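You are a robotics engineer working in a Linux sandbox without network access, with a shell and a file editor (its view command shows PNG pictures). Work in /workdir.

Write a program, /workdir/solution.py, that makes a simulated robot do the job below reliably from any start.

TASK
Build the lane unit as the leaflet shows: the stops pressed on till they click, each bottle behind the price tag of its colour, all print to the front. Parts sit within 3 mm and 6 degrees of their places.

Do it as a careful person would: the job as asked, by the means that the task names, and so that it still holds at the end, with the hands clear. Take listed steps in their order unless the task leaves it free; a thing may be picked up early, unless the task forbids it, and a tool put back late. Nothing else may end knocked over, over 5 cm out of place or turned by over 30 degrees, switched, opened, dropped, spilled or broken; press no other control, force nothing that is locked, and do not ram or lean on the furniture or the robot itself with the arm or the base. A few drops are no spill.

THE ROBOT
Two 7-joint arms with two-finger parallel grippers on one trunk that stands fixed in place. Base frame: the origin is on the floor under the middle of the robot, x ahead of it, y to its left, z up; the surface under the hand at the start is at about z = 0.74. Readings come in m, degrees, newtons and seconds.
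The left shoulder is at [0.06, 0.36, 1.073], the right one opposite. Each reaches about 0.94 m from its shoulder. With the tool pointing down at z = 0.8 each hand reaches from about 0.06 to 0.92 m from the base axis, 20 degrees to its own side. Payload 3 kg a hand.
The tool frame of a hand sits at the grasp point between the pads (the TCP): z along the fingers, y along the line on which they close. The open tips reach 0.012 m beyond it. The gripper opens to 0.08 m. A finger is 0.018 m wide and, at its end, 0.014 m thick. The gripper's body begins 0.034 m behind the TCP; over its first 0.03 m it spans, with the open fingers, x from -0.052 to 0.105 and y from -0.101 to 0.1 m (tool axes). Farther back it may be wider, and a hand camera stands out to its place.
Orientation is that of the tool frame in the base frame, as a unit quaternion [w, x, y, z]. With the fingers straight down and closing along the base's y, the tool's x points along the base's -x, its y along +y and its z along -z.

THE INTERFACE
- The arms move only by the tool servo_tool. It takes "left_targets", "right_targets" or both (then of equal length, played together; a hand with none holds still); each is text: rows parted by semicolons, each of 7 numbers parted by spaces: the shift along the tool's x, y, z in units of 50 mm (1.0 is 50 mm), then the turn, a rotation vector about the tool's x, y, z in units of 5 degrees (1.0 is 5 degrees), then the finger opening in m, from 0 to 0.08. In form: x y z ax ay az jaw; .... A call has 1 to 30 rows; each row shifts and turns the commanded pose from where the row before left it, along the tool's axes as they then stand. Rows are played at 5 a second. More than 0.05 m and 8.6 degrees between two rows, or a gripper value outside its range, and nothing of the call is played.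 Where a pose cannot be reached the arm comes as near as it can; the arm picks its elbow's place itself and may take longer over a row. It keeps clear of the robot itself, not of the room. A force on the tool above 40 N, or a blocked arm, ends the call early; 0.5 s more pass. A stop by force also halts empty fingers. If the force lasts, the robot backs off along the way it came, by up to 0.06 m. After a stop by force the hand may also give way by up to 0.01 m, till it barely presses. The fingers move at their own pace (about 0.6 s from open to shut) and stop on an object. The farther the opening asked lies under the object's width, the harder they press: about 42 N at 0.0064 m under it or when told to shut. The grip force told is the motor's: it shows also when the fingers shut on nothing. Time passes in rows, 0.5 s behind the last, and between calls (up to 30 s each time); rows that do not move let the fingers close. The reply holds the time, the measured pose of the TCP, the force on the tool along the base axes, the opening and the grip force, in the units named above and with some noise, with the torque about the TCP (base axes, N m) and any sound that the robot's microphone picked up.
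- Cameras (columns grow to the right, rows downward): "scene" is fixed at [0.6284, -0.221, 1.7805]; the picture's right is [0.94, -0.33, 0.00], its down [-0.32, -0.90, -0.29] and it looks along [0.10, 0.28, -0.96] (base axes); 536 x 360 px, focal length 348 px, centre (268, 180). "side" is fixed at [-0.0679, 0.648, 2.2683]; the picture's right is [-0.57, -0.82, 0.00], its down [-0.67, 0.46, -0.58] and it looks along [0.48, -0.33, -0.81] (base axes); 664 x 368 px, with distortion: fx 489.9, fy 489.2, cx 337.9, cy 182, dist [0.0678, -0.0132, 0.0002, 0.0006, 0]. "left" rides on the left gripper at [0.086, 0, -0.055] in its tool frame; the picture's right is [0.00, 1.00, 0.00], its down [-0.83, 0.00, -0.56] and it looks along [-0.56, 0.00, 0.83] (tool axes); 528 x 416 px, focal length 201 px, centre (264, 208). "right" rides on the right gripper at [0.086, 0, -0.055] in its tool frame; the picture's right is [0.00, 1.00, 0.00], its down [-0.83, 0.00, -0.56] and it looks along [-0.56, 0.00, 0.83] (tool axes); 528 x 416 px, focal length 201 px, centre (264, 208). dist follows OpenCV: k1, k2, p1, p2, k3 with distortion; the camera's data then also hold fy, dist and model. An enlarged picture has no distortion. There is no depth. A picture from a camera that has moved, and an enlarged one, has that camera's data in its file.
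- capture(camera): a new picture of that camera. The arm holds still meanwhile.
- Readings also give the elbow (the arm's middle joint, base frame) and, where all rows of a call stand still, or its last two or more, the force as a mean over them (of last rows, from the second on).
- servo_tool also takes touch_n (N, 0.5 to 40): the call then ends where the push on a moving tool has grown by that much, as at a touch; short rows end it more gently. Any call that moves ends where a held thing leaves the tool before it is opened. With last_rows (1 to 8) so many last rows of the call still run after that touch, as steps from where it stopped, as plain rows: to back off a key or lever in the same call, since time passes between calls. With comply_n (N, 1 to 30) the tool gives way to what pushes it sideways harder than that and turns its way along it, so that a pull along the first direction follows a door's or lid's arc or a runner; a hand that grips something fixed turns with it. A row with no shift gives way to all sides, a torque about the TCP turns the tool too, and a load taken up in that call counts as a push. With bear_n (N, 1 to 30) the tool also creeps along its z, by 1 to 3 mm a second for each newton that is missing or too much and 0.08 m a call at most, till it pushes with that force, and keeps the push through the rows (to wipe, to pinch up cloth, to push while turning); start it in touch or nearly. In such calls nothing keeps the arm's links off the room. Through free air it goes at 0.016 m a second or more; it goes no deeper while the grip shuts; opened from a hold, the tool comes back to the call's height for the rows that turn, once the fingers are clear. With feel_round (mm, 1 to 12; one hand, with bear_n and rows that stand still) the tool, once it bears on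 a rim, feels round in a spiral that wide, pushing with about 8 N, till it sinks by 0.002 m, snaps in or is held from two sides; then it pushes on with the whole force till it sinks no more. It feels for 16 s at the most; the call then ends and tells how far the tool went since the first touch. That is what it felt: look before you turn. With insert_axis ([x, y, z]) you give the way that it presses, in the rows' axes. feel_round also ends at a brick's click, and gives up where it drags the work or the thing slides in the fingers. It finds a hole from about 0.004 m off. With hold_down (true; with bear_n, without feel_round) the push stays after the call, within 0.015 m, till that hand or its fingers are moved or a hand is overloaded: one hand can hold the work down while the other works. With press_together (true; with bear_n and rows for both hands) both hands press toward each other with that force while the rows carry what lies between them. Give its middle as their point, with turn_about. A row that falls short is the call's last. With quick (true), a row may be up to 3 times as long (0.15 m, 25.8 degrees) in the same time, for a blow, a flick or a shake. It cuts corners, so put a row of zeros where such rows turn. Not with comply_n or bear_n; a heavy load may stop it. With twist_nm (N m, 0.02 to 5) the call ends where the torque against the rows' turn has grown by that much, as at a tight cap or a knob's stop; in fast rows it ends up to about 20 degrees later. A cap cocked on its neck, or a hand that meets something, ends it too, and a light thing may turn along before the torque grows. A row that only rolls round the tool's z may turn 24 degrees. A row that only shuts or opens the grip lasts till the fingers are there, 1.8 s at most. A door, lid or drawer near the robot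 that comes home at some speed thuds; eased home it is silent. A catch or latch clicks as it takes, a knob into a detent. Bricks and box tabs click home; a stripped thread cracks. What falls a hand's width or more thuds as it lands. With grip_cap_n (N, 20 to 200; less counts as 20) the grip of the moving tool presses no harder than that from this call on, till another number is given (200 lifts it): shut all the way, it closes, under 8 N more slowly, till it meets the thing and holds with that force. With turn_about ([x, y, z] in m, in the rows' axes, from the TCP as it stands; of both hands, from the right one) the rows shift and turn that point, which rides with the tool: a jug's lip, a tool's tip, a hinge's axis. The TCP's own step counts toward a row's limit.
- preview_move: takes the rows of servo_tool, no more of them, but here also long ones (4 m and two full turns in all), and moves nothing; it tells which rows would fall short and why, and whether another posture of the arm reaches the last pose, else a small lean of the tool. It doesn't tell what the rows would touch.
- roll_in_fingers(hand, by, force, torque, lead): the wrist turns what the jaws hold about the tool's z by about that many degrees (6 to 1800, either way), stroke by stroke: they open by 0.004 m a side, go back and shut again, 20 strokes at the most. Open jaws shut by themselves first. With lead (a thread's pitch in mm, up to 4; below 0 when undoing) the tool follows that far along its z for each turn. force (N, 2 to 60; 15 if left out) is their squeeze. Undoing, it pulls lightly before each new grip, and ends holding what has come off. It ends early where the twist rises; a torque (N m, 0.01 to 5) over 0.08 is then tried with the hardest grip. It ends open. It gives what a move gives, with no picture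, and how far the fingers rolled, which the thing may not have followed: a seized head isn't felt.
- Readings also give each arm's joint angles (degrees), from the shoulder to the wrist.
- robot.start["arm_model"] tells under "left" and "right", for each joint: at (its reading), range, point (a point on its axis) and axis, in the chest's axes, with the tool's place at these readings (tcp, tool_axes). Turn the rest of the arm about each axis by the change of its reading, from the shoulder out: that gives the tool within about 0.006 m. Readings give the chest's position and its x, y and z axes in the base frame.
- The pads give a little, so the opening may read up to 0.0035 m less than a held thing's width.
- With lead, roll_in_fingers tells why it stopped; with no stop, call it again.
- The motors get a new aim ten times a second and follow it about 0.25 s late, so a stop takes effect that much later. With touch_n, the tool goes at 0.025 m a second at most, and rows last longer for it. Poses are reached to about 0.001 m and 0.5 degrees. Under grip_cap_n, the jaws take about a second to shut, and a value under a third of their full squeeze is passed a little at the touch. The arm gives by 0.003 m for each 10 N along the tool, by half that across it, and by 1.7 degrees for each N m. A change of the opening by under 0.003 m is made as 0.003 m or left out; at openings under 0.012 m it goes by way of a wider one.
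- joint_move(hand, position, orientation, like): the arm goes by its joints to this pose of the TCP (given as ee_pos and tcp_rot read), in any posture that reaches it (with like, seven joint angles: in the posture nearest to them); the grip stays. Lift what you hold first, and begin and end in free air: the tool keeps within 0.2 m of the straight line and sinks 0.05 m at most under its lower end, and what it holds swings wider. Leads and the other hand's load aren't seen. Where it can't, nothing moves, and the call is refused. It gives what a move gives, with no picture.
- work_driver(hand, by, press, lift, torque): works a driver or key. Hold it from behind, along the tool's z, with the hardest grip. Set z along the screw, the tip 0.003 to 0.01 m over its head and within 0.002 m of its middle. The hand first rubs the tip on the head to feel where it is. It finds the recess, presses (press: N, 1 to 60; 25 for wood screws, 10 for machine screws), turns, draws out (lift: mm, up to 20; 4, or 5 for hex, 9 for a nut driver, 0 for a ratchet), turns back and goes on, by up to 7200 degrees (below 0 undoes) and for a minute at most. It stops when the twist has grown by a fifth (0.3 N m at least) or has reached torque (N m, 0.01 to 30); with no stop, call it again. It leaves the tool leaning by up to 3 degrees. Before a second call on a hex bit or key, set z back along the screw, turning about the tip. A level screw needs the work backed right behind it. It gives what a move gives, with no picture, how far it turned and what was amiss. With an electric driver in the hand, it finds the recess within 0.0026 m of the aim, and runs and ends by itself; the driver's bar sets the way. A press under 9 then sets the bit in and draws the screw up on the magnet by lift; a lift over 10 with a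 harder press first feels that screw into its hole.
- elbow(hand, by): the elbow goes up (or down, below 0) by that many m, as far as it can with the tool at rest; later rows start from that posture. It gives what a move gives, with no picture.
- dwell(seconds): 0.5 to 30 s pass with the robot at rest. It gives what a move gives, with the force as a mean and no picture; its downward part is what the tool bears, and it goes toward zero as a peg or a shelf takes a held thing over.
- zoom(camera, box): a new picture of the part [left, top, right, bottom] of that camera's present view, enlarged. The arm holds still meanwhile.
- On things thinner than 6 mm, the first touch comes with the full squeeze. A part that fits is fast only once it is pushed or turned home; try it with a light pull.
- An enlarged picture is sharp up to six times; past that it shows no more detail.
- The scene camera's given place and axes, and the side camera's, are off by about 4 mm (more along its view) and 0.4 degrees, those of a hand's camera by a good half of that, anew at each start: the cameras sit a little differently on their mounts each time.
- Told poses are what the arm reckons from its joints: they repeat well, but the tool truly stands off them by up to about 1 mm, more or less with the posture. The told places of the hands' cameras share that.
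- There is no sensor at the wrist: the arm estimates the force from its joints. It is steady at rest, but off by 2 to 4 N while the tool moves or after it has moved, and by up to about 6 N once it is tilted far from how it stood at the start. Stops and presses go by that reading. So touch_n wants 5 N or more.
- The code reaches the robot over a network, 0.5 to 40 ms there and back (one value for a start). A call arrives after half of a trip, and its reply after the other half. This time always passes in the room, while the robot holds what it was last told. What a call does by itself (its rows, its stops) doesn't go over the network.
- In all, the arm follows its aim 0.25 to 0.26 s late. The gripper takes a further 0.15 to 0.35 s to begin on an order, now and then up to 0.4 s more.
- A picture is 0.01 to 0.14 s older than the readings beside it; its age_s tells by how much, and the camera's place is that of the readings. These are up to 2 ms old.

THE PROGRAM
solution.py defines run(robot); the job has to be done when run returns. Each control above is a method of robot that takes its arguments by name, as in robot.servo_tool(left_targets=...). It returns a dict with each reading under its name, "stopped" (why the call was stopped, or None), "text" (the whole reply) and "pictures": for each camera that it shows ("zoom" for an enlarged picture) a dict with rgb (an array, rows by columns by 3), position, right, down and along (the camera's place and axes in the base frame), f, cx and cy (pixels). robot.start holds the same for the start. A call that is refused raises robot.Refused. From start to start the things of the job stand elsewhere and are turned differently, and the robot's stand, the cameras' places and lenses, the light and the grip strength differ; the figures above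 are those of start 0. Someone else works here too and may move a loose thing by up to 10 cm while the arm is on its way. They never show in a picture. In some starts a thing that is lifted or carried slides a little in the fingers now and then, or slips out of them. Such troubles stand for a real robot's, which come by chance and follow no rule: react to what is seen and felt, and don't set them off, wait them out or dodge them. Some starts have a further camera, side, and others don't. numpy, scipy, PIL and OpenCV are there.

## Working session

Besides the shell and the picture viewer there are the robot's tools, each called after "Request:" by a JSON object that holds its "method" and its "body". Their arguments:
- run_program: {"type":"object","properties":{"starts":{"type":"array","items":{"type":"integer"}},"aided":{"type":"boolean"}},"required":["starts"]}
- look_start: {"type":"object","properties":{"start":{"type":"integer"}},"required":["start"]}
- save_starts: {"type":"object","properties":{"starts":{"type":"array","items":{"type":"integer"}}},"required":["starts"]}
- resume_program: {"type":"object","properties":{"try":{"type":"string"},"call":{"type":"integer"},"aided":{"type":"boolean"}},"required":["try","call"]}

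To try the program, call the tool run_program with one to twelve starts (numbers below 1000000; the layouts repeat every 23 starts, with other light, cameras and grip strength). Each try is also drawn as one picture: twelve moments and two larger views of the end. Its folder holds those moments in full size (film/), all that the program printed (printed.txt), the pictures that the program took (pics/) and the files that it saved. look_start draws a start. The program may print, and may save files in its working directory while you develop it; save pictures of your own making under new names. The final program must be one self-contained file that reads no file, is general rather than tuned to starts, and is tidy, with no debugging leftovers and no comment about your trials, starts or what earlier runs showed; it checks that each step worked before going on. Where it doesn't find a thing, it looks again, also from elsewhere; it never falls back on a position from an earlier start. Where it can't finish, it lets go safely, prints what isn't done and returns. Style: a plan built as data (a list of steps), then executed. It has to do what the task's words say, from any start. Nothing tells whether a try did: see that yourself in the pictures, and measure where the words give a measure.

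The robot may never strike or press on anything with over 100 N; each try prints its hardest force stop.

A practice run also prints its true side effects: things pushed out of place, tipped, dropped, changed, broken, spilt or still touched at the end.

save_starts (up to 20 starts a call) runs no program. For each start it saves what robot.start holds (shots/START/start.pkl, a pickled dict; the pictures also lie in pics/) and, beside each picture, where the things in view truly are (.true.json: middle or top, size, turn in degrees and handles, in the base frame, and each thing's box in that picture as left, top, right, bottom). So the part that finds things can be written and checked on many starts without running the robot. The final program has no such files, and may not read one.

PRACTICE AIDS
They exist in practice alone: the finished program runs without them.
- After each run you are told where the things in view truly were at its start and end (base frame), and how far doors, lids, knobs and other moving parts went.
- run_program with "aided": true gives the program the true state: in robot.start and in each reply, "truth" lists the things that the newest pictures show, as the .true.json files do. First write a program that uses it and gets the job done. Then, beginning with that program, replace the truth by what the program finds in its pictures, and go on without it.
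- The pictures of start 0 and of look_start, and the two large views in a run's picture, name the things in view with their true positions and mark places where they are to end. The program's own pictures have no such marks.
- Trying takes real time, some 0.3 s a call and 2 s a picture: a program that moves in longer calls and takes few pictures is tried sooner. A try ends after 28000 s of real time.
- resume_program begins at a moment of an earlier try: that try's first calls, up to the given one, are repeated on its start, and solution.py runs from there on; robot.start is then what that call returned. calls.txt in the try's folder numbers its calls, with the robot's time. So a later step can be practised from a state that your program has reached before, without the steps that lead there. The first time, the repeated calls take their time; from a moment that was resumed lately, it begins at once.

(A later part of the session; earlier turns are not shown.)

```bash
cd /workdir; cat src/f_plan.py
```

```text
# ---------------------------------------------------------------- grasps and ways

DETOUR, HANDOVER = 25.0, 45.0        # prices of taking a part anew from the table, or from the other hand


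@dataclass(eq=False)
class Grasp:
    pose: np.ndarray         # of the tool, in the part's frame
    width: float
    price: float = 0.0
    shallow: bool = False    # only the finger tips reach the part


@lru_cache(maxsize=None)
def grasps_of(kind):
    found = []
    for grip in kind.grips:
        leans = range(-180, 180, 15) if grip.spare else range(-120, 121, 5)
        for (rank, point), lean, flip in product(enumerate(grip.points), leans, (0, 180)):
            pose = shift(point) @ turn(grip.axis, lean) @ turn(np.cross(Y, grip.axis), 90) @ turn(Z, flip) @ DOWN
            pose = pose @ shift(0, 0, -grip.depth)
            if clearance(hand_shape(grip.width + 6), pose, [(kind.shape, np.eye(4))], 3) > 2.5:
                found.append(Grasp(pose, grip.width, 0.6 * rank + 10 * grip.spare + grip.depth, grip.depth > 8))
    return found


def approach(tool):
    """The side from which the fingers come to a grasp: from above, if the pads allow it."""
    across = tool[:3, 1]
    return unit(Z - across[2] * across) if abs(across[2]) < 0.7 else -tool[:3, 2]


@dataclass(eq=False)
class Stand:
    """A part's pose where it is taken or let go."""
    pose: np.ndarray
    spare: tuple = (16,)     # by how much the jaws may be wider than the part there; the best first
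    price: float = 0.0
    askew: float = 0.0       # of the pads against the part, about its y
    rooms: dict = field(default_factory=dict)

    def tool(self, grasp_poses):
        tools = self.pose @ grasp_poses
        tools[..., :3, :3] = turn(self.pose[:3, 1], self.askew)[:3, :3] @ tools[..., :3, :3]
        return tools


@dataclass(eq=False)
class Move:
    price: float
    arm: Arm
    grasp: Grasp
    start: Stand             # None for a part that is held already
    end: Stand
    final: bool = False      # whether the end is the part's place on the base
    passed: Grasp = None     # with which the other hand takes the part over at the end

    def __lt__(self, other):
        return self.price < other.price


def gap(shape, pose, obstacles, limit=20.0):
    return clearance(shape, pose, obstacles, min(limit, apply(pose, shape.corners)[:, 2].min() - TABLE))


def hands_part(kind, first, second, least):
    """Whether each of two hands can come to its grasp of a part, and leave it, while the other holds on."""
    for (moving, still), back in product(((first, second), (second, first)), (0, 20, 45)):
        hand, pose = hand_shape(moving.width + 14), moving.pose @ shift(0, 0, -back)
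        if (clearance(hand, pose, [(hand_shape(still.width), still.pose)], 8) < least
                or clearance(hand, pose, [(kind.shape, np.eye(4))], 3) < 2):
            return False
    return True


class Planner:
    def __init__(self, scene, arms):
        self.scene, self.arms = scene, arms
        self.spurned = []        # parts, arms and grasps that have not worked together
        self.random = np.random.default_rng(0)

    def room(self, thing, stand, grasp):
        """A price for the tightness of a grasp and of the way to it, and the jaws' opening for it."""
        if grasp not in stand.rooms:
            others, tool, best = self.scene.known(thing), stand.tool(grasp.pose), (np.inf, 0)
            fixed, loose = (bodies(other for other in others if other.loose == wanted) for wanted in (False, True))
            poses = [shift(back * approach(tool)) @ tool for back in (0, 12, 30, 60)]
            shut = clearance(hand_shape(grasp.width), tool, fixed, 6)
            for rank, spare in enumerate(stand.spare):
                opening, least = round(max(grasp.width + spare, 12)), shut
                for pose, (obstacles, doubt) in product(poses, ((fixed, 0), (loose, 3))):
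                    if least > 1.2:
                        least = min(least, clearance(hand_shape(opening), pose, obstacles, least + doubt) - doubt)
                if least > 1.2 and all(clearance(hand_shape(opening), pose, [(thing.shape, stand.pose)], 1) > 0
                                       for pose in poses[1:]):
                    best = min(best, (rank + 0.4 * (6 - least) ** 2, opening))
                if least > 5 or least < -8:
                    break
            stand.rooms[grasp] = best
        return stand.rooms[grasp]

    def moves(self, thing, ends, starts=(None,), arms=None, grasps=None):
        """The ways to take a part from one of the starts to one of the ends with one grasp; the cheapest first."""
        grasps = grasps or grasps_of(thing.kind)
        poses, corners, queue = np.array([g.pose for g in grasps]), hand_shape(40).corners, []
        for arm, start, end in product(arms or self.arms, starts, ends):
            prices = np.array([g.price for g in grasps])
            for failed in (grasp.pose for *pair, grasp in self.spurned if pair == [thing, arm]):
                prices += 25 * np.exp(-4 * np.sum((poses - failed)[:, :3, :3] ** 2, axis=(1, 2)))
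            for stand in filter(None, (start, end)):
                tools = stand.tool(poses)
                prices += stand.price + (arm.strain(tools) + arm.strain(raised(tools, 40))) / 2
                prices += max(0, -arm.side * stand.pose[1, 3]) / 25
                prices[(tools[:, 2, :3] @ corners.T).min(1) + tools[:, 2, 3] < TABLE + 1.2] = np.inf
            queue += [(Move(prices[k], arm, grasps[k], start, end), False) for k in np.flatnonzero(prices < np.inf)]
        heapq.heapify(queue)
        while queue:
            move, priced = heapq.heappop(queue)
            if priced:
                yield move
                continue
            for stand in sorted(filter(None, (move.start, move.end)), key=lambda stand: -len(stand.rooms)):
                move.price += self.room(thing, stand, move.grasp)[0] if move.price < np.inf else 0
            if move.price < np.inf:
                heapq.heappush(queue, (move, True))

    def source(self, thing):
        """Where a part's next move begins.

        The jaws may set a plate upright that leans in a slot, and may meet the board askew, as its rack is far off.
        """
        for arm in self.arms:
            if arm.load is thing:
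                return dict(arms=[arm], grasps=[Grasp(inv(arm.grip), arm.width)])
        starts, upright = [Stand(thing.pose, (20, 12, 7))], levelled(thing.pose)
        if thing.kind.rack and upright[2, 2] > 0.9 and 1.5 < angle(thing.pose, upright) < 9:
            starts[0].price = 15
            for price, pivot in ((0, 0 * Z), (8, thing.shape.middle)):
                pose = levelled(thing.pose @ shift(pivot)) @ shift(-pivot)
                sway = 2 * np.linalg.norm(apply(pose - thing.pose, thing.shape.corners), axis=1).max()
                starts.append(Stand(pose, (sway + 14, sway + 4), price))
        elif thing.kind is BOARD:
            starts += [Stand(thing.pose, (20,), 1.5 * abs(slant), slant) for slant in (-4, -2, 2, 4)]
        return dict(starts=starts)

    def direct(self, thing, goal, source=None):
        move = next(self.moves(thing, [goal], **(source or self.source(thing))), None)
        if move:
            move.final = True
        return move

    def clear_places(self, thing, rest=np.eye(4)):
        """For clear places on the table near the robot, the poses that a part could take there in this attitude."""
        others, shape = self.scene.obstacles(thing), thing.shape
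        spots = grid(400, 40) + [620, 0, TABLE]
        prices = np.linalg.norm(spots - thing.middle, axis=1) + 2 * np.abs(spots[:, 0] - 620)
        for spot in spots[np.argsort(prices)[:150]]:
            poses = [on_table(shape, shift(spot) @ turn(Z, yaw) @ rest @ shift(-shape.middle))
                     for yaw in range(-180, 180, 20)]
            poses = [pose for pose in poses if min(map(self.scene.margin, apply(pose, shape.corners)[::3])) > 35
                     and clearance(shape, pose, others, 26) > 25]
            if poses:
                yield poses

    def by_table(self, thing, goal, source, bound):
        """The cheapest move that stands a part on the table so that a new grasp takes it to the goal."""
        best, tips = None, (0, -8, -15) if thing.kind is STOP and thing.pose[2, 2] < 0.9 else (0,)
        for count, poses in enumerate(islice(self.clear_places(thing), 8)):
            for pose in poses if count < 2 or bound == np.inf else ():
                stands = [Stand(pose @ turn_about(thing.shape.low[0] * X, tip * Y), price=-tip / 4) for tip in tips]
                move = next(self.moves(thing, stands, **source), None)
                if move and move.price + DETOUR < bound:
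                    onward = self.direct(thing, goal, dict(starts=[Stand(pose, (20, 12))]))
                    move.price += DETOUR + (onward.price if onward else np.inf)
                    if move.price < bound:
                        best, bound = move, move.price
        return best

    def by_hand(self, thing, ends, source, bound):
        """The cheapest move that passes a part to the other hand, which then takes it to one of the ends."""
        gives = list(islice(self.moves(thing, [None], **source), 40))
        takes = [take for arm in {give.arm.other for give in gives}
                 for take in islice(self.moves(thing, ends, arms=[arm], grasps=grasps_of(thing.kind)[::3]), 80)]
        pairs = [(give, take) for give, take in product(gives, takes) if give.arm is not take.arm]
        best = None
        for give, take in sorted(pairs, key=lambda pair: pair[0].price + pair[1].price)[:2000]:
            price = give.price + take.price + HANDOVER
            if price + 10 < bound and hands_part(thing.kind, give.grasp, take.grasp, 7):
                strain, pose = self.meeting(thing, give, take)
                if price + strain < bound:
                    bound = price + strain
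                    best = Move(bound, give.arm, give.grasp, give.start, Stand(pose), passed=take.grasp)
        return best

    def meeting(self, thing, give, take):
        """A price, and the part's pose in the air where two hands can both hold it."""
        spins = self.random.normal(size=(2000, 4))
        spins[:200, :2] = 0
        poses = np.tile(np.eye(4), (len(spins), 1, 1))
        poses[:, :3, :3] = Rotation.from_quat(spins).as_matrix()
        poses[:, :3, 3] = self.random.uniform([610, -100, TABLE + 110], [660, 100, TABLE + 230], (len(spins), 3))
        poses = poses @ shift(-thing.shape.middle)
        prices, spread = (1 - poses[:, 2, 2]) * thing.shape.extent / 5, 0.0
        for move, back in product((give, take), (0, 90)):
            tools = poses @ move.grasp.pose @ shift(0, 0, -back)
            prices += move.arm.strain(tools) / 2
            spread += move.arm.side * move.arm.posture(tools)[0][:, 1] / 2
        prices += np.maximum(380 - spread, 0) / 15
        obstacles = self.scene.obstacles(thing)
        for k in np.argsort(prices)[:12]:
            held = [(hand_shape(move.grasp.width), poses[k] @ move.grasp.pose) for move in (give, take)]
            if spread[k] > 200 and all(gap(*body, obstacles, 40) > 35 for body in [(thing.shape, poses[k]), *held]):
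                return prices[k], poses[k]
        return np.inf, None

    def anywhere(self, thing, source):
        """A move to a clear place of the table, with the part upright if that can be."""
        grasp = next(self.moves(thing, [None], **source)).grasp
        for rest, height in ((np.eye(4), 0), (levelled(DOWN @ inv(grasp.pose)), 4)):
            for poses in islice(self.clear_places(thing, shift(-rest[:3, 3]) @ rest), 8):
                move = next(self.moves(thing, [Stand(raised(pose, height)) for pose in poses], **source), None)
                if move:
                    return move
        return None

    def drag_ends(self, thing):
        """Where a part could be drawn to, priced by what it may catch on and by how much room it has there."""
        shape, others, ends = thing.shape, self.scene.obstacles(thing), []
        for heading in range(0, 360, 20):
            snag = 0.0
            for length in range(15, 121, 15):
                pose = shift(apply(turn(Z, heading), length * X)) @ thing.pose
                snag = max(snag, -clearance(shape, raised(pose, 1.5), others, 0))
                corners = apply(raised(laid_flat(shape, pose), 25), shape.corners)
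                crowding = sum(70 - other.nearest(apply(inv(at), corners), 70) for other, at in others)
                far = min(np.linalg.norm(corners.mean(0) - arm.shoulder) for arm in self.arms)
                if length > 20 and self.scene.margin(corners.mean(0)) > 40 + shape.extent / 2:
                    ends.append(Stand(pose, (0,), 25 * snag + crowding / 8 + max(0, far - 850) / 2 + length / 30))
        return sorted(ends, key=lambda end: end.price)[:40]

    def drag(self, thing):
        """A move in which the finger tips bear on a part that no grasp fits, and draw it to where it has room."""
        shape, up, others, touches = thing.shape, thing.pose[2, :3], self.scene.obstacles(thing), []
        (points, normals), half = shape.skin, shape.high - shape.middle
        inner = (half - np.abs(points - shape.middle) > 0.7 * np.minimum(half, 12)) | (np.abs(up) > 0.6)
        tops = apply(thing.pose, points[(normals @ up > 0.5) & inner.all(axis=1)])
        while len(tops):
            prices = np.linalg.norm((tops - thing.middle)[:, :2], axis=1) / 8 - (tops - thing.middle)[:, 2] / 2
            top = tops[prices.argmin()]
            touches += [Grasp(inv(thing.pose) @ shift(top) @ turn(Z, yaw) @ turn(Y, lean) @ DOWN
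                              @ shift(9 * np.sign(lean), 0, -12), 0, prices.min())
                        for yaw, lean in product(range(0, 360, 15), (0, -25, 25, 50))]
            tops = tops[np.linalg.norm(tops - top, axis=1) > shape.extent / 6]
        for move in islice(self.moves(thing, self.drag_ends(thing), [Stand(thing.pose, (0,))], grasps=touches), 200):
            course = along([stand.tool(move.grasp.pose) for stand in (move.start, move.end)], 10, 5)
            if all(gap(hand_shape(12), pose, others) > 2 for pose in course):
                return move
        return None

    def route(self, thing, goal):
        """The next move on a part's way to its goal; where no grasp suits both ends, the part is taken anew."""
        source = self.source(thing)
        best = self.direct(thing, goal, source)
        if best and best.price < DETOUR + 15:
            return best
        if not any(self.moves(thing, [None], **source)):
            return self.drag(thing) if "starts" in source else None
        if thing.kind is not BOARD:
            best = self.by_table(thing, goal, source, best.price if best else np.inf) or best
        best = self.by_hand(thing, [goal], source, best.price if best else np.inf) or best
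        if best or thing.kind is BOARD:
            return best
        upright = [Stand(pose) for pose in next(self.clear_places(thing), ())]
        return self.by_hand(thing, upright, source, np.inf) or self.anywhere(thing, source)

    @staticmethod
    def aloft(arm, pose, height):
        """The pose at another height, drawn in as far as the arm's reach demands."""
        pose = raised(pose, height - pose[2, 3])
        poses = np.array([shift(k * unit((arm.shoulder - pose[:3, 3]) * [1, 1, 0])) @ pose for k in range(0, 200, 2)])
        return poses[np.argmax(arm.posture(poses)[1] < REACH)]

    def leeway(self, arm, pose, obstacles):
        """How clear hand, wrist and load are of the obstacles, and how far the load is from the table's edge."""
        wrist = arm.posture(pose)[0]
        least = gap(hand_shape(max(arm.jaw, round(arm.opening))), pose, obstacles)
        least = min(least, *(shape.nearest(apply(inv(at), wrist[None]), 80) - 60 for shape, at in obstacles))
        if not arm.load:
            return np.array([least, 15])
        held = pose @ arm.grip
        return np.array([gap(arm.load.shape, held, obstacles, least + 10) - 10,
                         self.scene.margin(apply(held, arm.load.shape.middle)) - 25])

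    @staticmethod
    def courses(arm, goal):
        """Groups of courses to the goal, the better first: straight or swerving, then by way of an upright tool."""
        start, across = arm.pose, unit(np.cross(Z, (goal - arm.pose)[:3, 3]))

        def upright(part):
            where = between(start, goal, part)[:3, 3]
            twist = np.interp(part, (0, 1), [arm.posture(end)[2] for end in (start, goal)])
            heading = np.degrees(np.arctan2(*(where - arm.shoulder)[1::-1]))
            return shift(where) @ turn(Z, heading + arm.side * twist) @ DOWN

        swerves = [[shift(swerve * across) @ between(start, goal, part) for part in (0.15, 0.85)]
                   for swerve in (-70, 70, -140, 140) if arm.load and distance(start, goal) > 100]
        for group in ([[], *swerves], [[upright(0.5)]], [[shift(-90 * X) @ upright(0.5)]],
                      [[upright(part) for part in (0.1, 0.5, 0.9)]]):
            yield [[start, *along([start, *via, goal], 38, 15)] for via in group]

    def skim(self, arm, course, floor, clear):
        """A path along the course that is as low as it can be, with slopes over what is in the way."""
        heights = []
        for pose in course:
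            levels = floor + np.arange(0, 300, 15)
            heights.append(next((level for level in levels if clear(self.aloft(arm, pose, level))), None))
            if heights[-1] is None:
                return None
        steps = np.abs(np.subtract.outer(*[np.arange(len(course))] * 2))
        heights = np.max(heights - 30 * np.maximum(steps - 1, 0), axis=1)
        return [*(self.aloft(arm, pose, height) for pose, height in zip(course, heights)), course[-1]]

    def hazard(self, arm, path):
        """A price for carrying the load along a path: high up, or near the table's edge."""
        corners = [apply(pose @ arm.grip, arm.load.shape.corners) for pose in path] if arm.load else ()
        return sum((c[:, 2].min() - TABLE) * (1 + (90 / max(self.scene.margin(c.mean(0)), 20)) ** 2) for c in corners)

    def way(self, arm, goal):
        """Tool poses that lead to the goal clear of everything on the table."""
        start, obstacles = arm.pose, self.scene.obstacles(arm.load) + [arm.other.hand]
        if clearance(hand_shape(arm.jaw), goal, [arm.other.hand], 30) < (5 if arm.other.load else 30):
            raise Blocked("the other hand is in the way")
        tight = [(self.leeway(arm, end, obstacles) - 1, end) for end in (start, goal)]

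        def clear(pose):
            needs = [least + [max(0, np.linalg.norm((pose - end)[:2, 3]) - 30) / 10, -5] for least, end in tight]
            return (arm.posture(pose)[1] < REACH + 4
                    and np.all(self.leeway(arm, pose, obstacles) >= np.min([(15, 15), *needs], axis=0)))

        low, high = sorted([start[2, 3], goal[2, 3]])
        for group, floor in product(self.courses(arm, goal), (low if arm.load else high, high + 60, high + 150)):
            paths = filter(None, (self.skim(arm, course, floor, clear) for course in group))
            for path in sorted(paths, key=lambda path: self.hazard(arm, path)):
                if all(map(clear, along([start, *path], 15, 8))) and arm.can_follow(path):
                    return path
        raise Blocked(f"the {arm.name} hand has no clear way")

    def post(self, arm, target, tool, opening):
        """A pose from which an arm watches the other one at work on the target, well clear of it."""
        working = [(hand_shape(opening), raised(tool, height)) for height in (0, 60, 120)]
        obstacles = working + self.scene.obstacles(arm.other.load)
        best = (-np.inf, arm.aside)
        for azimuth, reach, elevation in product((55, 40, 70, 25), (380, 450, 520), (40, 30)):
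            pose = viewing(target, -arm.side * azimuth, elevation, reach)
            least = gap(hand_shape(80), pose, obstacles, 70)
            if arm.strain(pose) < np.inf and least > 40:
                eye = apply(inv(tool), apply(pose, MOUNT[:3, 3]))
                hidden = hand_shape(opening).hides(eye, apply(inv(tool), target + grid(40, 20))).any(axis=1).mean()
                merit = least - abs(azimuth - 55) / 2 - reach / 10 + elevation / 2 - 60 * hidden
                best = max(best, (merit, pose), key=lambda item: item[0])
        return best[1]

    def lookout(self, target, azimuth):
        """The free arm, and its pose, that sees a place best from this side; None if neither can."""
        obstacles, best = self.scene.obstacles(), (np.inf, None)
        for arm, elevation, reach in product(self.arms, (55, 70, 40), (280, 360, 450)):
            pose = viewing(target, azimuth, elevation, reach)
            price = arm.strain(pose) + reach / 40 + abs(elevation - 55) / 5 + max(0, -arm.side * pose[1, 3]) / 25
            if price < best[0] and not arm.load and gap(hand_shape(80), pose, obstacles, 60) > 50:
                best = (price, (arm, pose))
        return best[1]
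```

```bash
cd /workdir; cat src/g_cell.py
```

```text
# ---------------------------------------------------------------- handling

SIDES = ((10, 170), (50, 200), (-15, 300), (80, 120), (20, 420))      # azimuths and distances from the middle


def around(point, reach):
    return point + reach * np.vstack([np.eye(3), -np.eye(3)]) * [1, 1, 0.4]


@dataclass
class Entry:
    """How a held part stands to its place on the base."""
    arm: Arm
    base: Thing
    seat: np.ndarray
    slant: np.ndarray = field(default_factory=lambda: np.eye(4))

    def tip(self, degrees, inset):
        """Makes a long part go in with the corner on the hand's side first, this far from the end of its slot."""
        side = np.sign(inv(self.arm.grip)[1, 3] + 10 * self.arm.side)
        corner = side * self.arm.load.shape.high[1] * Y
        self.slant = shift(-side * inset * Y) @ turn_about(corner, -side * degrees * X)

    def tool(self, height):
        return raised(self.base.pose @ self.seat, height) @ self.slant @ inv(self.arm.grip)

    def offsets(self):
        corners = self.arm.load.shape.corners
        return apply(inv(self.base.pose @ self.seat) @ self.arm.load.pose - self.slant, corners[corners[:, 2] < 1])

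    def height(self):
        return self.offsets()[:, 2].max()

    def stray(self):
        return np.abs(self.offsets()[:, :2]).max()


class Cell:
    """Both arms at work on the scene."""

    def __init__(self, robot):
        self.arms = left, right = Arm(robot, "left"), Arm(robot, "right")
        left.other, right.other = right, left
        self.scene = Scene()
        self.planner = Planner(self.scene, self.arms)

    def park(self, arm):
        """Moves a hand aside, where its shoulder can be unwound."""
        if not arm.at(arm.aside):
            arm.follow(self.planner.way(arm, arm.aside))
        if arm.wound:
            arm.unwind()

    def go(self, arm, goal):
        """Moves a hand over everything on the table; if need be, its arm unwinds and the other one makes way."""
        hindrances = [arm] * arm.wound + [arm.other] * (not arm.other.load)
        while not arm.at(goal):
            try:
                return arm.follow(self.planner.way(arm, goal))
            except Blocked:
                if not hindrances:
                    raise
                self.park(hindrances.pop(0))

    def go_to_work(self, arm, goal):
        """The same, with room left in the joints for the moves that follow."""
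        if not arm.wound:
            self.go(arm, goal)
        if arm.wound:
            self.park(arm)
            self.go(arm, goal)

    def look_from(self, arm, pose, points=None):
        """A list with the picture from there; empty if the hand cannot get there."""
        try:
            self.go(arm, pose)
        except Blocked:
            return []
        return [arm.look(points)]

    def overview(self, arm):
        """Calibrates an arm's camera over the table and takes its first picture."""
        arm.jaw = 80
        home = shift(680, arm.side * 235, TABLE + 310) @ DOWN
        for lean in (0, 20, -15):
            arm.follow([raised(arm.pose, max(0, home[2, 3] - arm.pose[2, 3])), home @ turn(Y, lean)])
            arm.set_jaw(80)
            if arm.calibrate():
                break
        picture = arm.look()
        spots = grid(200, 10) + [770, home[1, 3], TABLE]
        arm.table_tone = np.median(tones(picture.sample(picture.rgb, spots[picture.shows(spots)])), axis=0)
        picture.table_tone = arm.table_tone
        self.scene.find_top(picture)
        return picture

    def wide_views(self, azimuth, across):
        """A picture from each free hand, of its own side of the table."""
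        return [picture for arm in self.arms if not arm.load for picture in self.look_from(
            arm, viewing(np.array([760, arm.side * across, TABLE]), -arm.side * azimuth, 50, 400))]

    def close_views(self, target, reach, azimuths=(-50, 50, 0)):
        """Pictures of one place from several sides."""
        lookouts = filter(None, (self.planner.lookout(target, azimuth) for azimuth in azimuths))
        return [picture for arm, pose in lookouts for picture in self.look_from(arm, pose, around(target, reach))]

    def survey(self):
        pictures = [self.overview(arm) for arm in self.arms] + self.wide_views(55, 230)
        self.find_base(pictures)
        self.scene.find_leaflet(pictures)
        self.look_for(self.scene.parts, pictures)
        self.scene.note_racks()

    def look_for(self, things, pictures=()):
        """Finds these things in the pictures at hand, or else in new ones from other sides."""
        pictures = list(pictures)
        for side in (None, *SIDES):
            if side:
                pictures = pictures[-2:] + self.wide_views(*side)
            for thing in things:
                if pictures and (thing.pose is None or not thing.faced and thing.was is None):
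                    self.scene.find(thing, pictures)
            if all(thing.pose is not None and (thing.faced or thing.was is not None) for thing in things):
                return

    def find_base(self, pictures=()):
        self.scene.base.lose()
        self.look_for([self.scene.base], pictures)
        if self.scene.base.pose is None:
            raise Trouble("the base is nowhere to be seen")

    def find_again(self, thing, place):
        """Looks for a lost part where it was and then all over the table, till a close look bears it out."""
        scene, pictures = self.scene, []
        hints = near_places(place) if thing.was is not None and distance(thing.was, place) < 120 else []
        for side in SIDES if thing.was is None else (None, *SIDES):
            if side is None:
                pictures = self.close_views(np.append(thing.was[:2, 3], TABLE + 20), 170)
            else:
                pictures = pictures[-2:] + self.wide_views(*side)
            share = scene.find(thing, pictures, hints) if pictures else 0.0
            if share and (side or share < 0.65 or not (thing.resting and thing.faced)):
                close = self.close_views(thing.middle, thing.shape.extent + 30, (20, -70, 70))
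                share = scene.find(thing, close, hints) if close else share
            if share > 0.5:
                return
            thing.pose = None
        raise Trouble("the part is nowhere to be seen")

    def goal(self, kind, seat):
        return Stand(self.scene.base.pose @ seat, (20, 12) if kind is BOARD else (8, 5))

    def watch(self, move, tool):
        target = self.scene.base.pose[:3, 3] * 0.4 + move.end.pose[:3, 3] * 0.6 + 25 * Z
        return self.planner.post(move.arm.other, target, tool, move.grasp.width + 8)

    def reach_for(self, thing, move):
        """Brings a hand over a part and looks; gives the move made to fit, or None if the part is not as expected."""
        scene, arm, tool, before = self.scene, move.arm, move.start.tool(move.grasp.pose), thing.pose
        post = self.watch(move, move.end.pose @ move.grasp.pose) if move.final else arm.other.aside
        self.go(arm.other, post if arm.side * (tool - post)[1, 3] > 280 else arm.other.aside)
        arm.jaw = move.start.rooms[move.grasp][1]
        above = shift(45 * approach(tool)) @ tool
        above = self.planner.aloft(arm, above, max(above[2, 3], TABLE + 130))
        back = shift(-70 * tool[:3, 2] * [1, 1, 0]) @ above
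        if tool[2, 2] < -0.8 or arm.strain(back) == np.inf or gap(hand_shape(arm.jaw), back, scene.obstacles()) < 15:
            back = above
        self.go_to_work(arm, back)
        pictures = [arm.look()]
        near = [part for part in scene.known(thing) if part.loose and distance(part.pose, before) < 200] + [thing]
        for part in near:
            scene.check(part, pictures)
        if any(part.pose is None for part in near) or distance(thing.pose, before) > 10 or angle(thing.pose, before) > 15:
            return None
        self.go(arm, above)
        ends = [None if move.passed else move.end]
        fitted = next(self.planner.moves(thing, ends, self.planner.source(thing)["starts"], [arm], [move.grasp]), None)
        return fitted and replace(move, start=fitted.start)

    def close_on(self, arm, thing, grasp, tool, side):
        """Comes to a grasp from this side and shuts the fingers; backs off if they do not hold the part."""
        before, opening = shift(45 * side) @ tool, arm.jaw
        arm.follow([before], 15)
        arm.settle(before, 1.5)
        met = arm.feel(tool @ shift(0, 0, 3 * grasp.shallow), 7)
        if not met or grasp.shallow and distance(arm.pose, tool) < 4:
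            if not grasp.shallow:
                arm.settle(tool, 0.7, tries=3)
            arm.set_jaw(0)
            if max(grasp.width - 4, 2) < arm.opening < grasp.width + 2.5:
                arm.load, arm.grip, arm.width = thing, inv(grasp.pose), grasp.width
                return
            arm.set_jaw(opening)
        arm.follow([before], 15)
        raise Blocked("the fingers do not get hold of the part")

    def take(self, thing, move):
        arm, tool = move.arm, move.start.tool(move.grasp.pose)
        arm.jaw = opening = move.start.rooms[move.grasp][1]
        self.close_on(arm, thing, move.grasp, tool, approach(tool))
        thing.sunk, lifted = 0.0, raised(arm.pose, 20 + max(thing.kind.rack, 0 if thing.resting else thing.kind.rim))
        if arm.feel(lifted, 18) and arm.feel(lifted, 12):
            arm.release(opening)
            thing.lose()
            raise Blocked("the part is stuck")

    def balance(self, arm, board, opening):
        """The board stands free only if it is let go quite upright, so the fingers right it till it stays."""
        seat, place = board.seat, arm.pose
        for _ in range(8):
            arm.release(arm.width + 3)
            arm.rest(2)
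            arm.set_jaw(opening)
            arm.rest()
            pictures, freedoms = self.look_at_base(arm, board)
            if not freedoms or self.scene.sits(board, pictures) or board.pose is None:
                return
            fault, back = inv(self.scene.base.pose @ seat) @ board.pose, self.scene.base.pose[:3, 0]
            board.seat = seat
            if np.abs(fault[:3, 3]).max() > 3 or angle(fault, np.eye(4)) > 5:
                return
            place = shift(-0.7 * np.sign(fault[0, 2]) * back) @ place
            arm.settle(place, 0.2, lambda: abs((arm.pose - place)[:3, 3] @ back), gain=1.0)
            arm.set_jaw(0)
        arm.set_jaw(opening)

    def let_go(self, move):
        arm, opening = move.arm, move.end.rooms[move.grasp][1]
        if arm.load.kind is BOARD and move.final:
            self.balance(arm, arm.load, opening)
        else:
            arm.release(opening)
        clear = shift(25 * approach(arm.pose)) @ arm.pose
        arm.follow([clear, self.planner.aloft(arm, clear, arm.pose[2, 3] + 70)], 15)

    def set_down(self, thing, move):
        arm, tool = move.arm, move.end.pose @ move.grasp.pose
        self.go(arm, raised(tool, 30))
        arm.feel(raised(tool, -5), 7)
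        self.let_go(move)
        thing.pose = laid_flat(thing.shape, thing.pose)

    def drag(self, thing, move):
        """Bears on a part with the finger tips and draws it along; it has to be looked for afterwards."""
        arm, tool = move.arm, move.start.tool(move.grasp.pose)
        arm.jaw, others = 0, self.scene.obstacles(thing)
        arm.follow([raised(tool, 15)], 15)
        if arm.feel(raised(tool, -10), 6):
            legs = round(distance(move.start.pose, move.end.pose) / 15)
            leg = shift((move.end.pose - move.start.pose)[:3, 3] / legs)
            for _ in range(legs):
                rows = np.vstack([np.zeros((2, 6)), arm.rows([arm.pose, leg @ arm.pose], 5)])
                if (gap(hand_shape(0), leg @ arm.pose, others) < 1.5
                        or arm.play(rows, bear_n=6, insert_axis=list(-arm.pose[2, :3]))):
                    break
        arm.follow([self.planner.aloft(arm, arm.pose, arm.pose[2, 3] + 70)], 15)
        thing.pose = between(move.start.pose, move.end.pose, 0.7)
        thing.lose()

    def hand_over(self, thing, move):
        giver, taker, grasp = move.arm, move.arm.other, move.passed
        self.go(giver, move.end.pose @ move.grasp.pose)
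        taker.jaw = grasp.width + 14
        self.go_to_work(taker, thing.pose @ grasp.pose @ shift(0, 0, -90))
        giver.rest()
        self.scene.in_hand(thing, [arm.look(around(thing.middle, thing.shape.extent + 20)) for arm in (giver, taker)])
        giver.grip, tool = inv(giver.pose) @ thing.pose, thing.pose @ grasp.pose
        if angle(tool, taker.pose) < 30 and hands_part(thing.kind, Grasp(inv(giver.grip), giver.width), grasp, 3):
            self.close_on(taker, thing, grasp, tool, -tool[:3, 2])
            giver.release(giver.width + 14)
            giver.follow([giver.pose @ shift(0, 0, -90)], 15)
            self.go(giver, giver.aside)

    def look_at_base(self, arm, thing):
        """A picture from each hand of a part at the base, and the freedoms of the base and the cameras in them."""
        under = np.vstack([thing.corners * [1, 1, 0] + [dx, dy, TABLE] for dx, dy in product((-55, 55), repeat=2)])
        pictures = [arm.look(np.vstack([thing.corners, under])),
                    arm.other.look(np.vstack([thing.corners, self.scene.base.corners]))]
        if arm.load:
            thing.pose = arm.pose @ arm.grip
        return pictures, self.scene.register(pictures)

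    def measure(self, arm):
        """Finds how the held part and the base stand to each other; tells whether the base is still there."""
        arm.rest()
        pictures, freedoms = self.look_at_base(arm, arm.load)
        if freedoms:
            self.scene.in_hand(arm.load, pictures, freedoms)
            arm.grip = inv(arm.pose) @ arm.load.pose
        return bool(freedoms)

    def build_in(self, thing, move, seat):
        """Lines a held part up with its place and lowers it home; leaves off if the grasp no longer suits."""
        arm, rim, entry = move.arm, thing.kind.rim, Entry(move.arm, self.scene.base, seat)
        post = self.watch(move, entry.tool(0))
        for attempt in range(5):
            if thing.kind is BOARD:
                entry.tip(6, 4)
            if not attempt:
                self.go_to_work(arm, entry.tool(rim + 35))
                self.go(arm.other, post)
                if arm.feel(entry.tool(rim + 10), 8):
                    arm.follow([raised(arm.pose, 8)])
            if not self.measure(arm):
                arm.follow([self.planner.aloft(arm, arm.pose, arm.pose[2, 3] + 90)], 15)
                return self.find_base()
            if distance(inv(arm.grip), move.grasp.pose) > 5 or angle(inv(arm.grip), move.grasp.pose) > 5:
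                return arm.follow([raised(arm.pose, 20)], 15)
            near = entry.stray() < 2.5
            arm.follow([entry.tool(max(entry.height(), rim + 6))], 15)
            if arm.feel(entry.tool(rim + 3), 8) or not near:
                continue
            arm.settle(entry.tool(rim + 3), 0.3, entry.stray, 8)
            if self.lower(arm, entry):
                thing.seat = seat
                return self.let_go(move)
            arm.feel(raised(arm.pose, rim + 10 - entry.offsets()[:, 2].min()), 18)
        raise Blocked("the part does not go into its place")

    def lower(self, arm, entry):
        """Lowers a part that is lined up, and presses a stop on; tells whether it went home."""
        kind, arm.clicked = arm.load.kind, False
        arm.feel(entry.tool(-5), 6)
        smooth = entry.height() < 2.5
        if entry.height() > 5:
            arm.play(np.zeros((5, 6)), bear_n=8, feel_round=3, insert_axis=list(-arm.pose[2, :3]))
            arm.follow([entry.tool(entry.height())], 15)
            arm.feel(entry.tool(-5), 6)
        if kind is BOARD:
            return entry.height() < 5 and self.level(arm, entry)
        if kind is not STOP:
            return smooth or entry.height() < 6 and self.measure(arm) and entry.height() < 2.5
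        for force in (26, 33):
            if entry.height() < 7 and not arm.clicked:
                arm.press(force)
        return arm.clicked

    def level(self, arm, entry):
        """Draws the board's first corner to the end of the slot and lets the other one down after it."""
        for degrees, inset, height in ((2.6, -1, 10), (0, -1, 9), (0, 0, -5)):
            entry.tip(degrees, inset)
            if arm.feel(entry.tool(height), 7) and height > 0:
                return False
        if entry.height() > 5 or not self.measure(arm) or entry.height() > 2.5:
            return False
        arm.settle(entry.tool(entry.height()), 0.8, tries=3)
        return True

    def confirm(self, arm, thing):
        """Looks whether a part that was just let go sits in its place; a stop has shown that by its click."""
        if thing.kind is not STOP:
            pictures, freedoms = self.look_at_base(arm, thing)
            if freedoms and not self.scene.sits(thing, pictures):
                raise Trouble("the part does not sit in its place")

    def install(self, thing, seat):
        """Brings a part to its place on the base, by as many grasps as that takes."""
        for _ in range(10):
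            for other in self.scene.parts:
                if other is not thing and other.pose is None and other.was is not None:
                    with suppress(Trouble):
                        self.find_again(other, self.scene.base.pose @ seat)
            if thing.pose is None:
                self.find_again(thing, self.scene.base.pose @ seat)
                if thing.kind is not STOP and in_place(thing, self.scene.base.pose @ seat):
                    thing.seat = seat
                    return
            move = self.planner.route(thing, self.goal(thing.kind, seat))
            if move is None:
                if not any(arm.load for arm in self.arms):
                    thing.lose()
                raise Trouble("no grasp suits the part")
            try:
                self.carry_out(thing, move, seat)
            except Blocked:
                self.planner.spurned.append((thing, move.arm, move.grasp))
                raise
            if thing.seat is not None:
                return self.confirm(move.arm, thing)
        raise Trouble("the part cannot be brought to its place")

    def carry_out(self, thing, move, seat):
        if move.start:
            move = self.reach_for(thing, move)
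            if move is None:
                return
            if not move.grasp.width:
                return self.drag(thing, move)
            self.take(thing, move)
        if move.final:
            self.build_in(thing, move, seat)
        elif move.passed:
            self.hand_over(thing, move)
        else:
            self.set_down(thing, move)

    def inspect(self):
        """Looks the unit over from both sides; parts that are out of place become loose again."""
        scene = self.scene
        pictures = self.close_views(scene.base.middle + 65 * Z, 190, (-45, 45))
        if pictures and scene.register(pictures):
            for part in scene.parts:
                if part.seat is not None and part.kind is not STOP:
                    scene.sits(part, pictures)

    def back_off(self, put_down):
        """Lifts the hands clear after a trouble and, if asked, puts a held part on the table."""
        for arm in self.arms:
            if arm.pose[2, 3] < TABLE + 110:
                arm.feel(self.planner.aloft(arm, arm.pose, arm.pose[2, 3] + 60), 15)
            move = put_down and arm.load and self.planner.anywhere(arm.load, self.planner.source(arm.load))
            if move:
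                self.set_down(arm.load, move)

    def withdraw(self):
        for arm in self.arms:
            self.go(arm, arm.aside)
```

```bash
cd /workdir; dev/sum 023; grep -h "UNWIND\|joint_move" runs/023*/log.txt | head -50
```

```text
## 023_start12 [803] END 1414s t=1135 :: 
    right stop 129s | [27] TROUBLE dropped on purpose
    right stop 328s | [150] TROUBLE dropped on purpose
    left divider 454s | [224] TROUBLE dropped on purpose
    middle right divider | [298] TROUBLE the part slipped out of the fingers
    right divider 598s | [327] TROUBLE dropped on purpose
    middle right divider | [418] TROUBLE dropped on purpose
    right divider 768s | [482] TROUBLE the left hand has no clear way
    middle right divider | [482] TROUBLE the left hand has no clear way
    middle right divider | [631] TROUBLE no grasp suits the part
    middle right divider | [637] TROUBLE no grasp suits the part
    middle right divider | [637] TROUBLE GIVEN UP divider/white None
    orange tag 1185s | [651] TROUBLE dropped on purpose
    yellow tag 1288s | [749] TROUBLE dropped on purpose
    yellow tag 1333s | [803] TROUBLE no grasp suits the part
    yellow tag 1411s | [803] TROUBLE no grasp suits the part
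    yellow tag 1412s | [803] TROUBLE no grasp suits the part
    yellow tag 1413s | [803] TROUBLE no grasp suits the part
    yellow tag 1413s | [803] TROUBLE GIVEN UP tag/yellow (632.4 55.5 943.4)(91.0 -101.6 18.0)
    yellow tag 1413s | [803] Traceback (most recent call last):
    yellow tag 1413s | ValueError: min() iterable argument is empty
    feel_round x6
## 023_start21 [1938] END 2930s t=2904 :: The lane unit is built.
    middle stop 172s | [54] TROUBLE dropped on purpose
    middle stop 292s | [144] TROUBLE dropped on purpose
    left divider 378s | [198] TROUBLE dropped on purpose
    middle left divider | [239] TROUBLE the part does not sit in its place
    right divider 500s | [279] TROUBLE dropped on purpose
    left divider 555s | [318] TROUBLE dropped on purpose
    orange tag 804s | [477] TROUBLE dropped on purpose
    yellow tag 1019s | [588] TROUBLE dropped on purpose
    front fence 1126s | [662] TROUBLE dropped on purpose
    orange bottle 1342s | [804] TROUBLE dropped on purpose
    back board 1414s | [864] TROUBLE the part slipped out of the fingers
    back board 1426s | [1142] TROUBLE the part cannot be brought to its place
    back board 1816s | [1403] TROUBLE the part cannot be brought to its place
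    back board 2182s | [1666] TROUBLE the part cannot be brought to its place
    back board 2558s | [1927] TROUBLE the part cannot be brought to its place
    back board 2558s | [1927] TROUBLE GIVEN UP board/teal None
    feel_round x1
## 023_start22 [1555] END 2456s t=2314 :: The lane unit is built.
    right stop 130s | [26] TROUBLE dropped on purpose
    middle stop 210s | [73] TROUBLE dropped on purpose
    middle stop 224s | [185] TROUBLE the part is nowhere to be seen
    middle stop 554s | [359] TROUBLE the part is nowhere to be seen
    middle stop 684s | [438] TROUBLE the part is nowhere to be seen
    middle stop 823s | [517] TROUBLE the part is nowhere to be seen
    middle stop 823s | [517] TROUBLE GIVEN UP stop/black None
    left divider 961s | [531] TROUBLE dropped on purpose
    middle right divider | [580] TROUBLE dropped on purpose
    orange tag 1202s | [697] TROUBLE dropped on purpose
    yellow tag 1345s | [798] TROUBLE dropped on purpose
    front fence 1421s | [851] TROUBLE dropped on purpose
    orange bottle 1772s | [1088] TROUBLE dropped on purpose
    green bottle 1882s | [1172] TROUBLE dropped on purpose
    front fence 2162s | [1371] TROUBLE no grasp suits the part
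    front fence 2164s | [1397] TROUBLE no grasp suits the part
    front fence 2207s | [1423] TROUBLE no grasp suits the part
    front fence 2252s | [1485] TROUBLE no grasp suits the part
    front fence 2252s | [1485] TROUBLE GIVEN UP fence/pale blue None
    feel_round x1
## 023_start26 [2418] END 4523s t=3735 :: 
    left stop 130s | [30] TROUBLE dropped on purpose
    middle stop 163s | [111] TROUBLE the part is nowhere to be seen
    right stop 299s | [208] TROUBLE dropped on purpose
    right stop 456s | [370] TROUBLE the part is nowhere to be seen
    left stop 731s | [540] TROUBLE dropped on purpose
    middle stop 1030s | [741] TROUBLE the part is nowhere to be seen
    left stop 1344s | [941] TROUBLE the part does not go into its place
    left stop 1634s | [988] TROUBLE the part does not go into its place
    middle stop 1700s | [1074] TROUBLE the part is nowhere to be seen
    middle stop 2072s | [1219] TROUBLE no grasp suits the part
    left stop 2072s | [1309] TROUBLE the part does not go into its place
    left stop 2072s | [1309] TROUBLE GIVEN UP stop/black (773.9 156.7 785.2)(0.4 0.0 0.2)
    middle stop 2221s | [1363] TROUBLE the part is nowhere to be seen
    middle stop 2221s | [1363] TROUBLE GIVEN UP stop/black None
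    left divider 2312s | [1377] TROUBLE dropped on purpose
    right divider 2523s | [1516] TROUBLE dropped on purpose
    yellow tag 2688s | [1641] TROUBLE dropped on purpose
    green tag 2730s | [1676] TROUBLE dropped on purpose
    front fence 2824s | [1758] TROUBLE dropped on purpose
    front fence 2869s | [2052] TROUBLE the part cannot be brought to its place
    front fence 3599s | [2336] TROUBLE the part does not go into its place
    front fence 4289s | [2417] TROUBLE no grasp suits the part
    front fence 4521s | [2418] TROUBLE no grasp suits the part
    front fence 4521s | [2418] TROUBLE GIVEN UP fence/pale blue (718.4 103.7 854.0)(5.7 0.3 0.9)
    front fence 4521s | [2418] Traceback (most recent call last):
    front fence 4521s | ValueError: min() iterable argument is empty
    feel_round x26
## 023_start27 [1173] END 1424s t=1151 :: The lane unit is built.
    left stop 242s | [83] TROUBLE dropped on purpose
    left divider 373s | [160] TROUBLE dropped on purpose
    orange tag 600s | [311] TROUBLE dropped on purpose
    green tag 678s | [363] TROUBLE dropped on purpose
    green tag 703s | [417] TROUBLE the right hand has no clear way
    green tag 769s | [443] TROUBLE the right hand has no clear way
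    green tag 781s | [458] TROUBLE the right hand has no clear way
    green tag 793s | [473] TROUBLE the part slipped out of the fingers
    green tag 793s | [473] TROUBLE GIVEN UP tag/green None
    yellow tag 799s | [502] TROUBLE the right hand has no clear way
    yellow tag 811s | [530] TROUBLE the right hand has no clear way
    yellow tag 824s | [559] TROUBLE the right hand has no clear way
    yellow tag 840s | [583] TROUBLE the right hand has no clear way
    yellow tag 855s | [607] TROUBLE the right hand has no clear way
    yellow tag 855s | [607] TROUBLE GIVEN UP tag/yellow (745.2 -209.6 746.0)(-0.0 0.0 1.7)
    front fence 867s | [631] TROUBLE the right hand has no clear way
    front fence 876s | [655] TROUBLE the right hand has no clear way
    front fence 885s | [679] TROUBLE the right hand has no clear way
    front fence 895s | [703] TROUBLE the right hand has no clear way
    front fence 903s | [727] TROUBLE the right hand has no clear way
    front fence 903s | [727] TROUBLE GIVEN UP fence/pale blue (801.2 280.9 746.0)(0.0 -0.0 0.5)
    orange bottle 914s | [755] TROUBLE the right hand has no clear way
    yellow bottle 924s | [783] TROUBLE the right hand has no clear way
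    green bottle 939s | [811] TROUBLE the right hand has no clear way
    orange bottle 950s | [839] TROUBLE the right hand has no clear way
    yellow bottle 961s | [867] TROUBLE the right hand has no clear way
    orange bottle 1037s | [914] TROUBLE dropped on purpose
    feel_round x1
## 023_start29 [1760] END 2335s t=2072 :: The lane unit is built.
    right stop 121s | [25] TROUBLE dropped on purpose
    right stop 595s | [350] TROUBLE dropped on purpose
    right stop 638s | [530] TROUBLE the part is nowhere to be seen
    right stop 942s | [615] TROUBLE the part is nowhere to be seen
    right stop 1089s | [690] TROUBLE the part is nowhere to be seen
    right stop 1089s | [690] TROUBLE GIVEN UP stop/black None
    left divider 1216s | [706] TROUBLE dropped on purpose
    middle right divider | [869] TROUBLE dropped on purpose
    orange tag 1606s | [935] TROUBLE dropped on purpose
    green tag 1698s | [999] TROUBLE dropped on purpose
    front fence 1810s | [1087] TROUBLE dropped on purpose
    green bottle 1980s | [1201] TROUBLE dropped on purpose
    orange bottle 2070s | [1276] TROUBLE dropped on purpose
    orange bottle 2095s | [1316] TROUBLE the right hand has no clear way
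    orange bottle 2140s | [1328] TROUBLE the right hand has no clear way
    orange bottle 2145s | [1340] TROUBLE the right hand has no clear way
    orange bottle 2149s | [1352] TROUBLE the right hand has no clear way
    orange bottle 2149s | [1352] TROUBLE GIVEN UP bottle/orange (620.2 -280.1 740.0)(-0.0 -0.0 100.1)
    back board 2154s | [1376] TROUBLE the right hand has no clear way
    back board 2162s | [1400] TROUBLE the right hand has no clear way
    back board 2170s | [1424] TROUBLE the right hand has no clear way
    back board 2179s | [1448] TROUBLE the right hand has no clear way
    back board 2187s | [1472] TROUBLE the right hand has no clear way
    back board 2187s | [1472] TROUBLE GIVEN UP board/teal (866.8 228.7 746.0)(0.0 -0.0 0.1)
    green tag 2205s | [1501] TROUBLE the right hand has no clear way
    green tag 2219s | [1525] TROUBLE the right hand has no clear way
    green tag 2235s | [1549] TROUBLE the right hand has no clear way
    green tag 2250s | [1563] TROUBLE the right hand has no clear way
    green tag 2250s | [1563] TROUBLE GIVEN UP tag/green (698.1 -0.1 751.1)(-5.8 -1.8 -0.7)
    green bottle 2260s | [1587] TROUBLE the right hand has no clear way
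    yellow bottle 2268s | [1599] TROUBLE the right hand has no clear way
    green bottle 2273s | [1611] TROUBLE the right hand has no clear way
    yellow bottle 2278s | [1623] TROUBLE the right hand has no clear way
    green bottle 2282s | [1647] TROUBLE the right hand has no clear way
    yellow bottle 2290s | [1659] TROUBLE the right hand has no clear way
    green bottle 2296s | [1683] TROUBLE the right hand has no clear way
    green bottle 2296s | [1683] TROUBLE GIVEN UP bottle/green (739.6 4.9 756.6)(0.4 0.8 -1.0)
    yellow bottle 2304s | [1707] TROUBLE the right hand has no clear way
    yellow bottle 2311s | [1719] TROUBLE the right hand has no clear way
    yellow bottle 2311s | [1719] TROUBLE GIVEN UP bottle/yellow (737.5 -45.1 756.7)(3.7 2.8 1.1)
    feel_round x3
[758] joint_move left (-18 3 9 122 -1 56 -9) None
[758] UNWIND left (-90 26 87 120 -29 62 11) (-18 3 9 122 -1 56 -9)
[182] joint_move left (-17 3 8 122 -1 56 -9) None
[182] UNWIND left (-85 11 78 121 -13 57 0) (-17 3 8 122 -1 56 -9)
[395] joint_move left (-17 3 7 122 -0 56 -9) None
[395] UNWIND left (-87 14 80 121 -16 57 2) (-17 3 7 122 -0 56 -9)
[468] joint_move left (-21 3 12 121 -0 56 -9) None
[468] UNWIND left (-86 13 80 121 -15 58 1) (-21 3 12 121 -0 56 -9)
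[756] joint_move right (-19 2 10 122 -0 55 -9) None
[756] UNWIND right (-91 32 90 120 -36 64 16) (-19 2 10 122 -0 55 -9)
[1125] joint_move right (-5 3 -5 122 0 56 -10) None
[1125] UNWIND right (68 15 -81 121 18 58 -22) (-5 3 -5 122 0 56 -10)
[529] joint_move left (-11 2 2 122 1 56 -10) None
[529] UNWIND left (-91 23 86 121 -26 60 10) (-11 2 2 122 1 56 -10)
[747] joint_move left (-17 2 8 122 -1 56 -9) None
[747] UNWIND left (-85 11 78 122 -12 57 -0) (-17 2 8 122 -1 56 -9)
[1419] joint_move right (-9 2 -1 122 0 56 -10) None
[1419] UNWIND right (72 26 -87 120 30 62 -30) (-9 2 -1 122 0 56 -10)
[267] joint_move right (-20 2 10 122 -1 56 -9) None
[267] UNWIND right (-84 10 77 122 -11 56 -1) (-20 2 10 122 -1 56 -9)
[547] joint_move left (-17 3 8 122 -0 56 -10) None
[547] UNWIND left (-112 -14 100 121 16 58 -21) (-17 3 8 122 -0 56 -10)
[886] joint_move right (-1 2 -8 123 0 55 -10) None
[886] UNWIND right (72 31 -90 121 35 64 -34) (-1 2 -8 123 0 55 -10)
[917] joint_move right (-6 2 -4 122 0 55 -10) None
[917] UNWIND right (72 24 -87 121 28 60 -29) (-6 2 -4 122 0 55 -10)
[206] joint_move right (-7 2 -3 122 0 56 -10) None
[206] UNWIND right (71 19 -85 121 22 59 -26) (-7 2 -3 122 0 56 -10)
[644] joint_move right (-7 2 -2 122 0 55 -10) None
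[644] UNWIND right (71 18 -84 121 22 59 -25) (-7 2 -2 122 0 55 -10)
[1263] joint_move right (-5 2 -4 122 1 56 -10) None
[1263] UNWIND right (71 22 -86 121 26 60 -28) (-5 2 -4 122 1 56 -10)
```

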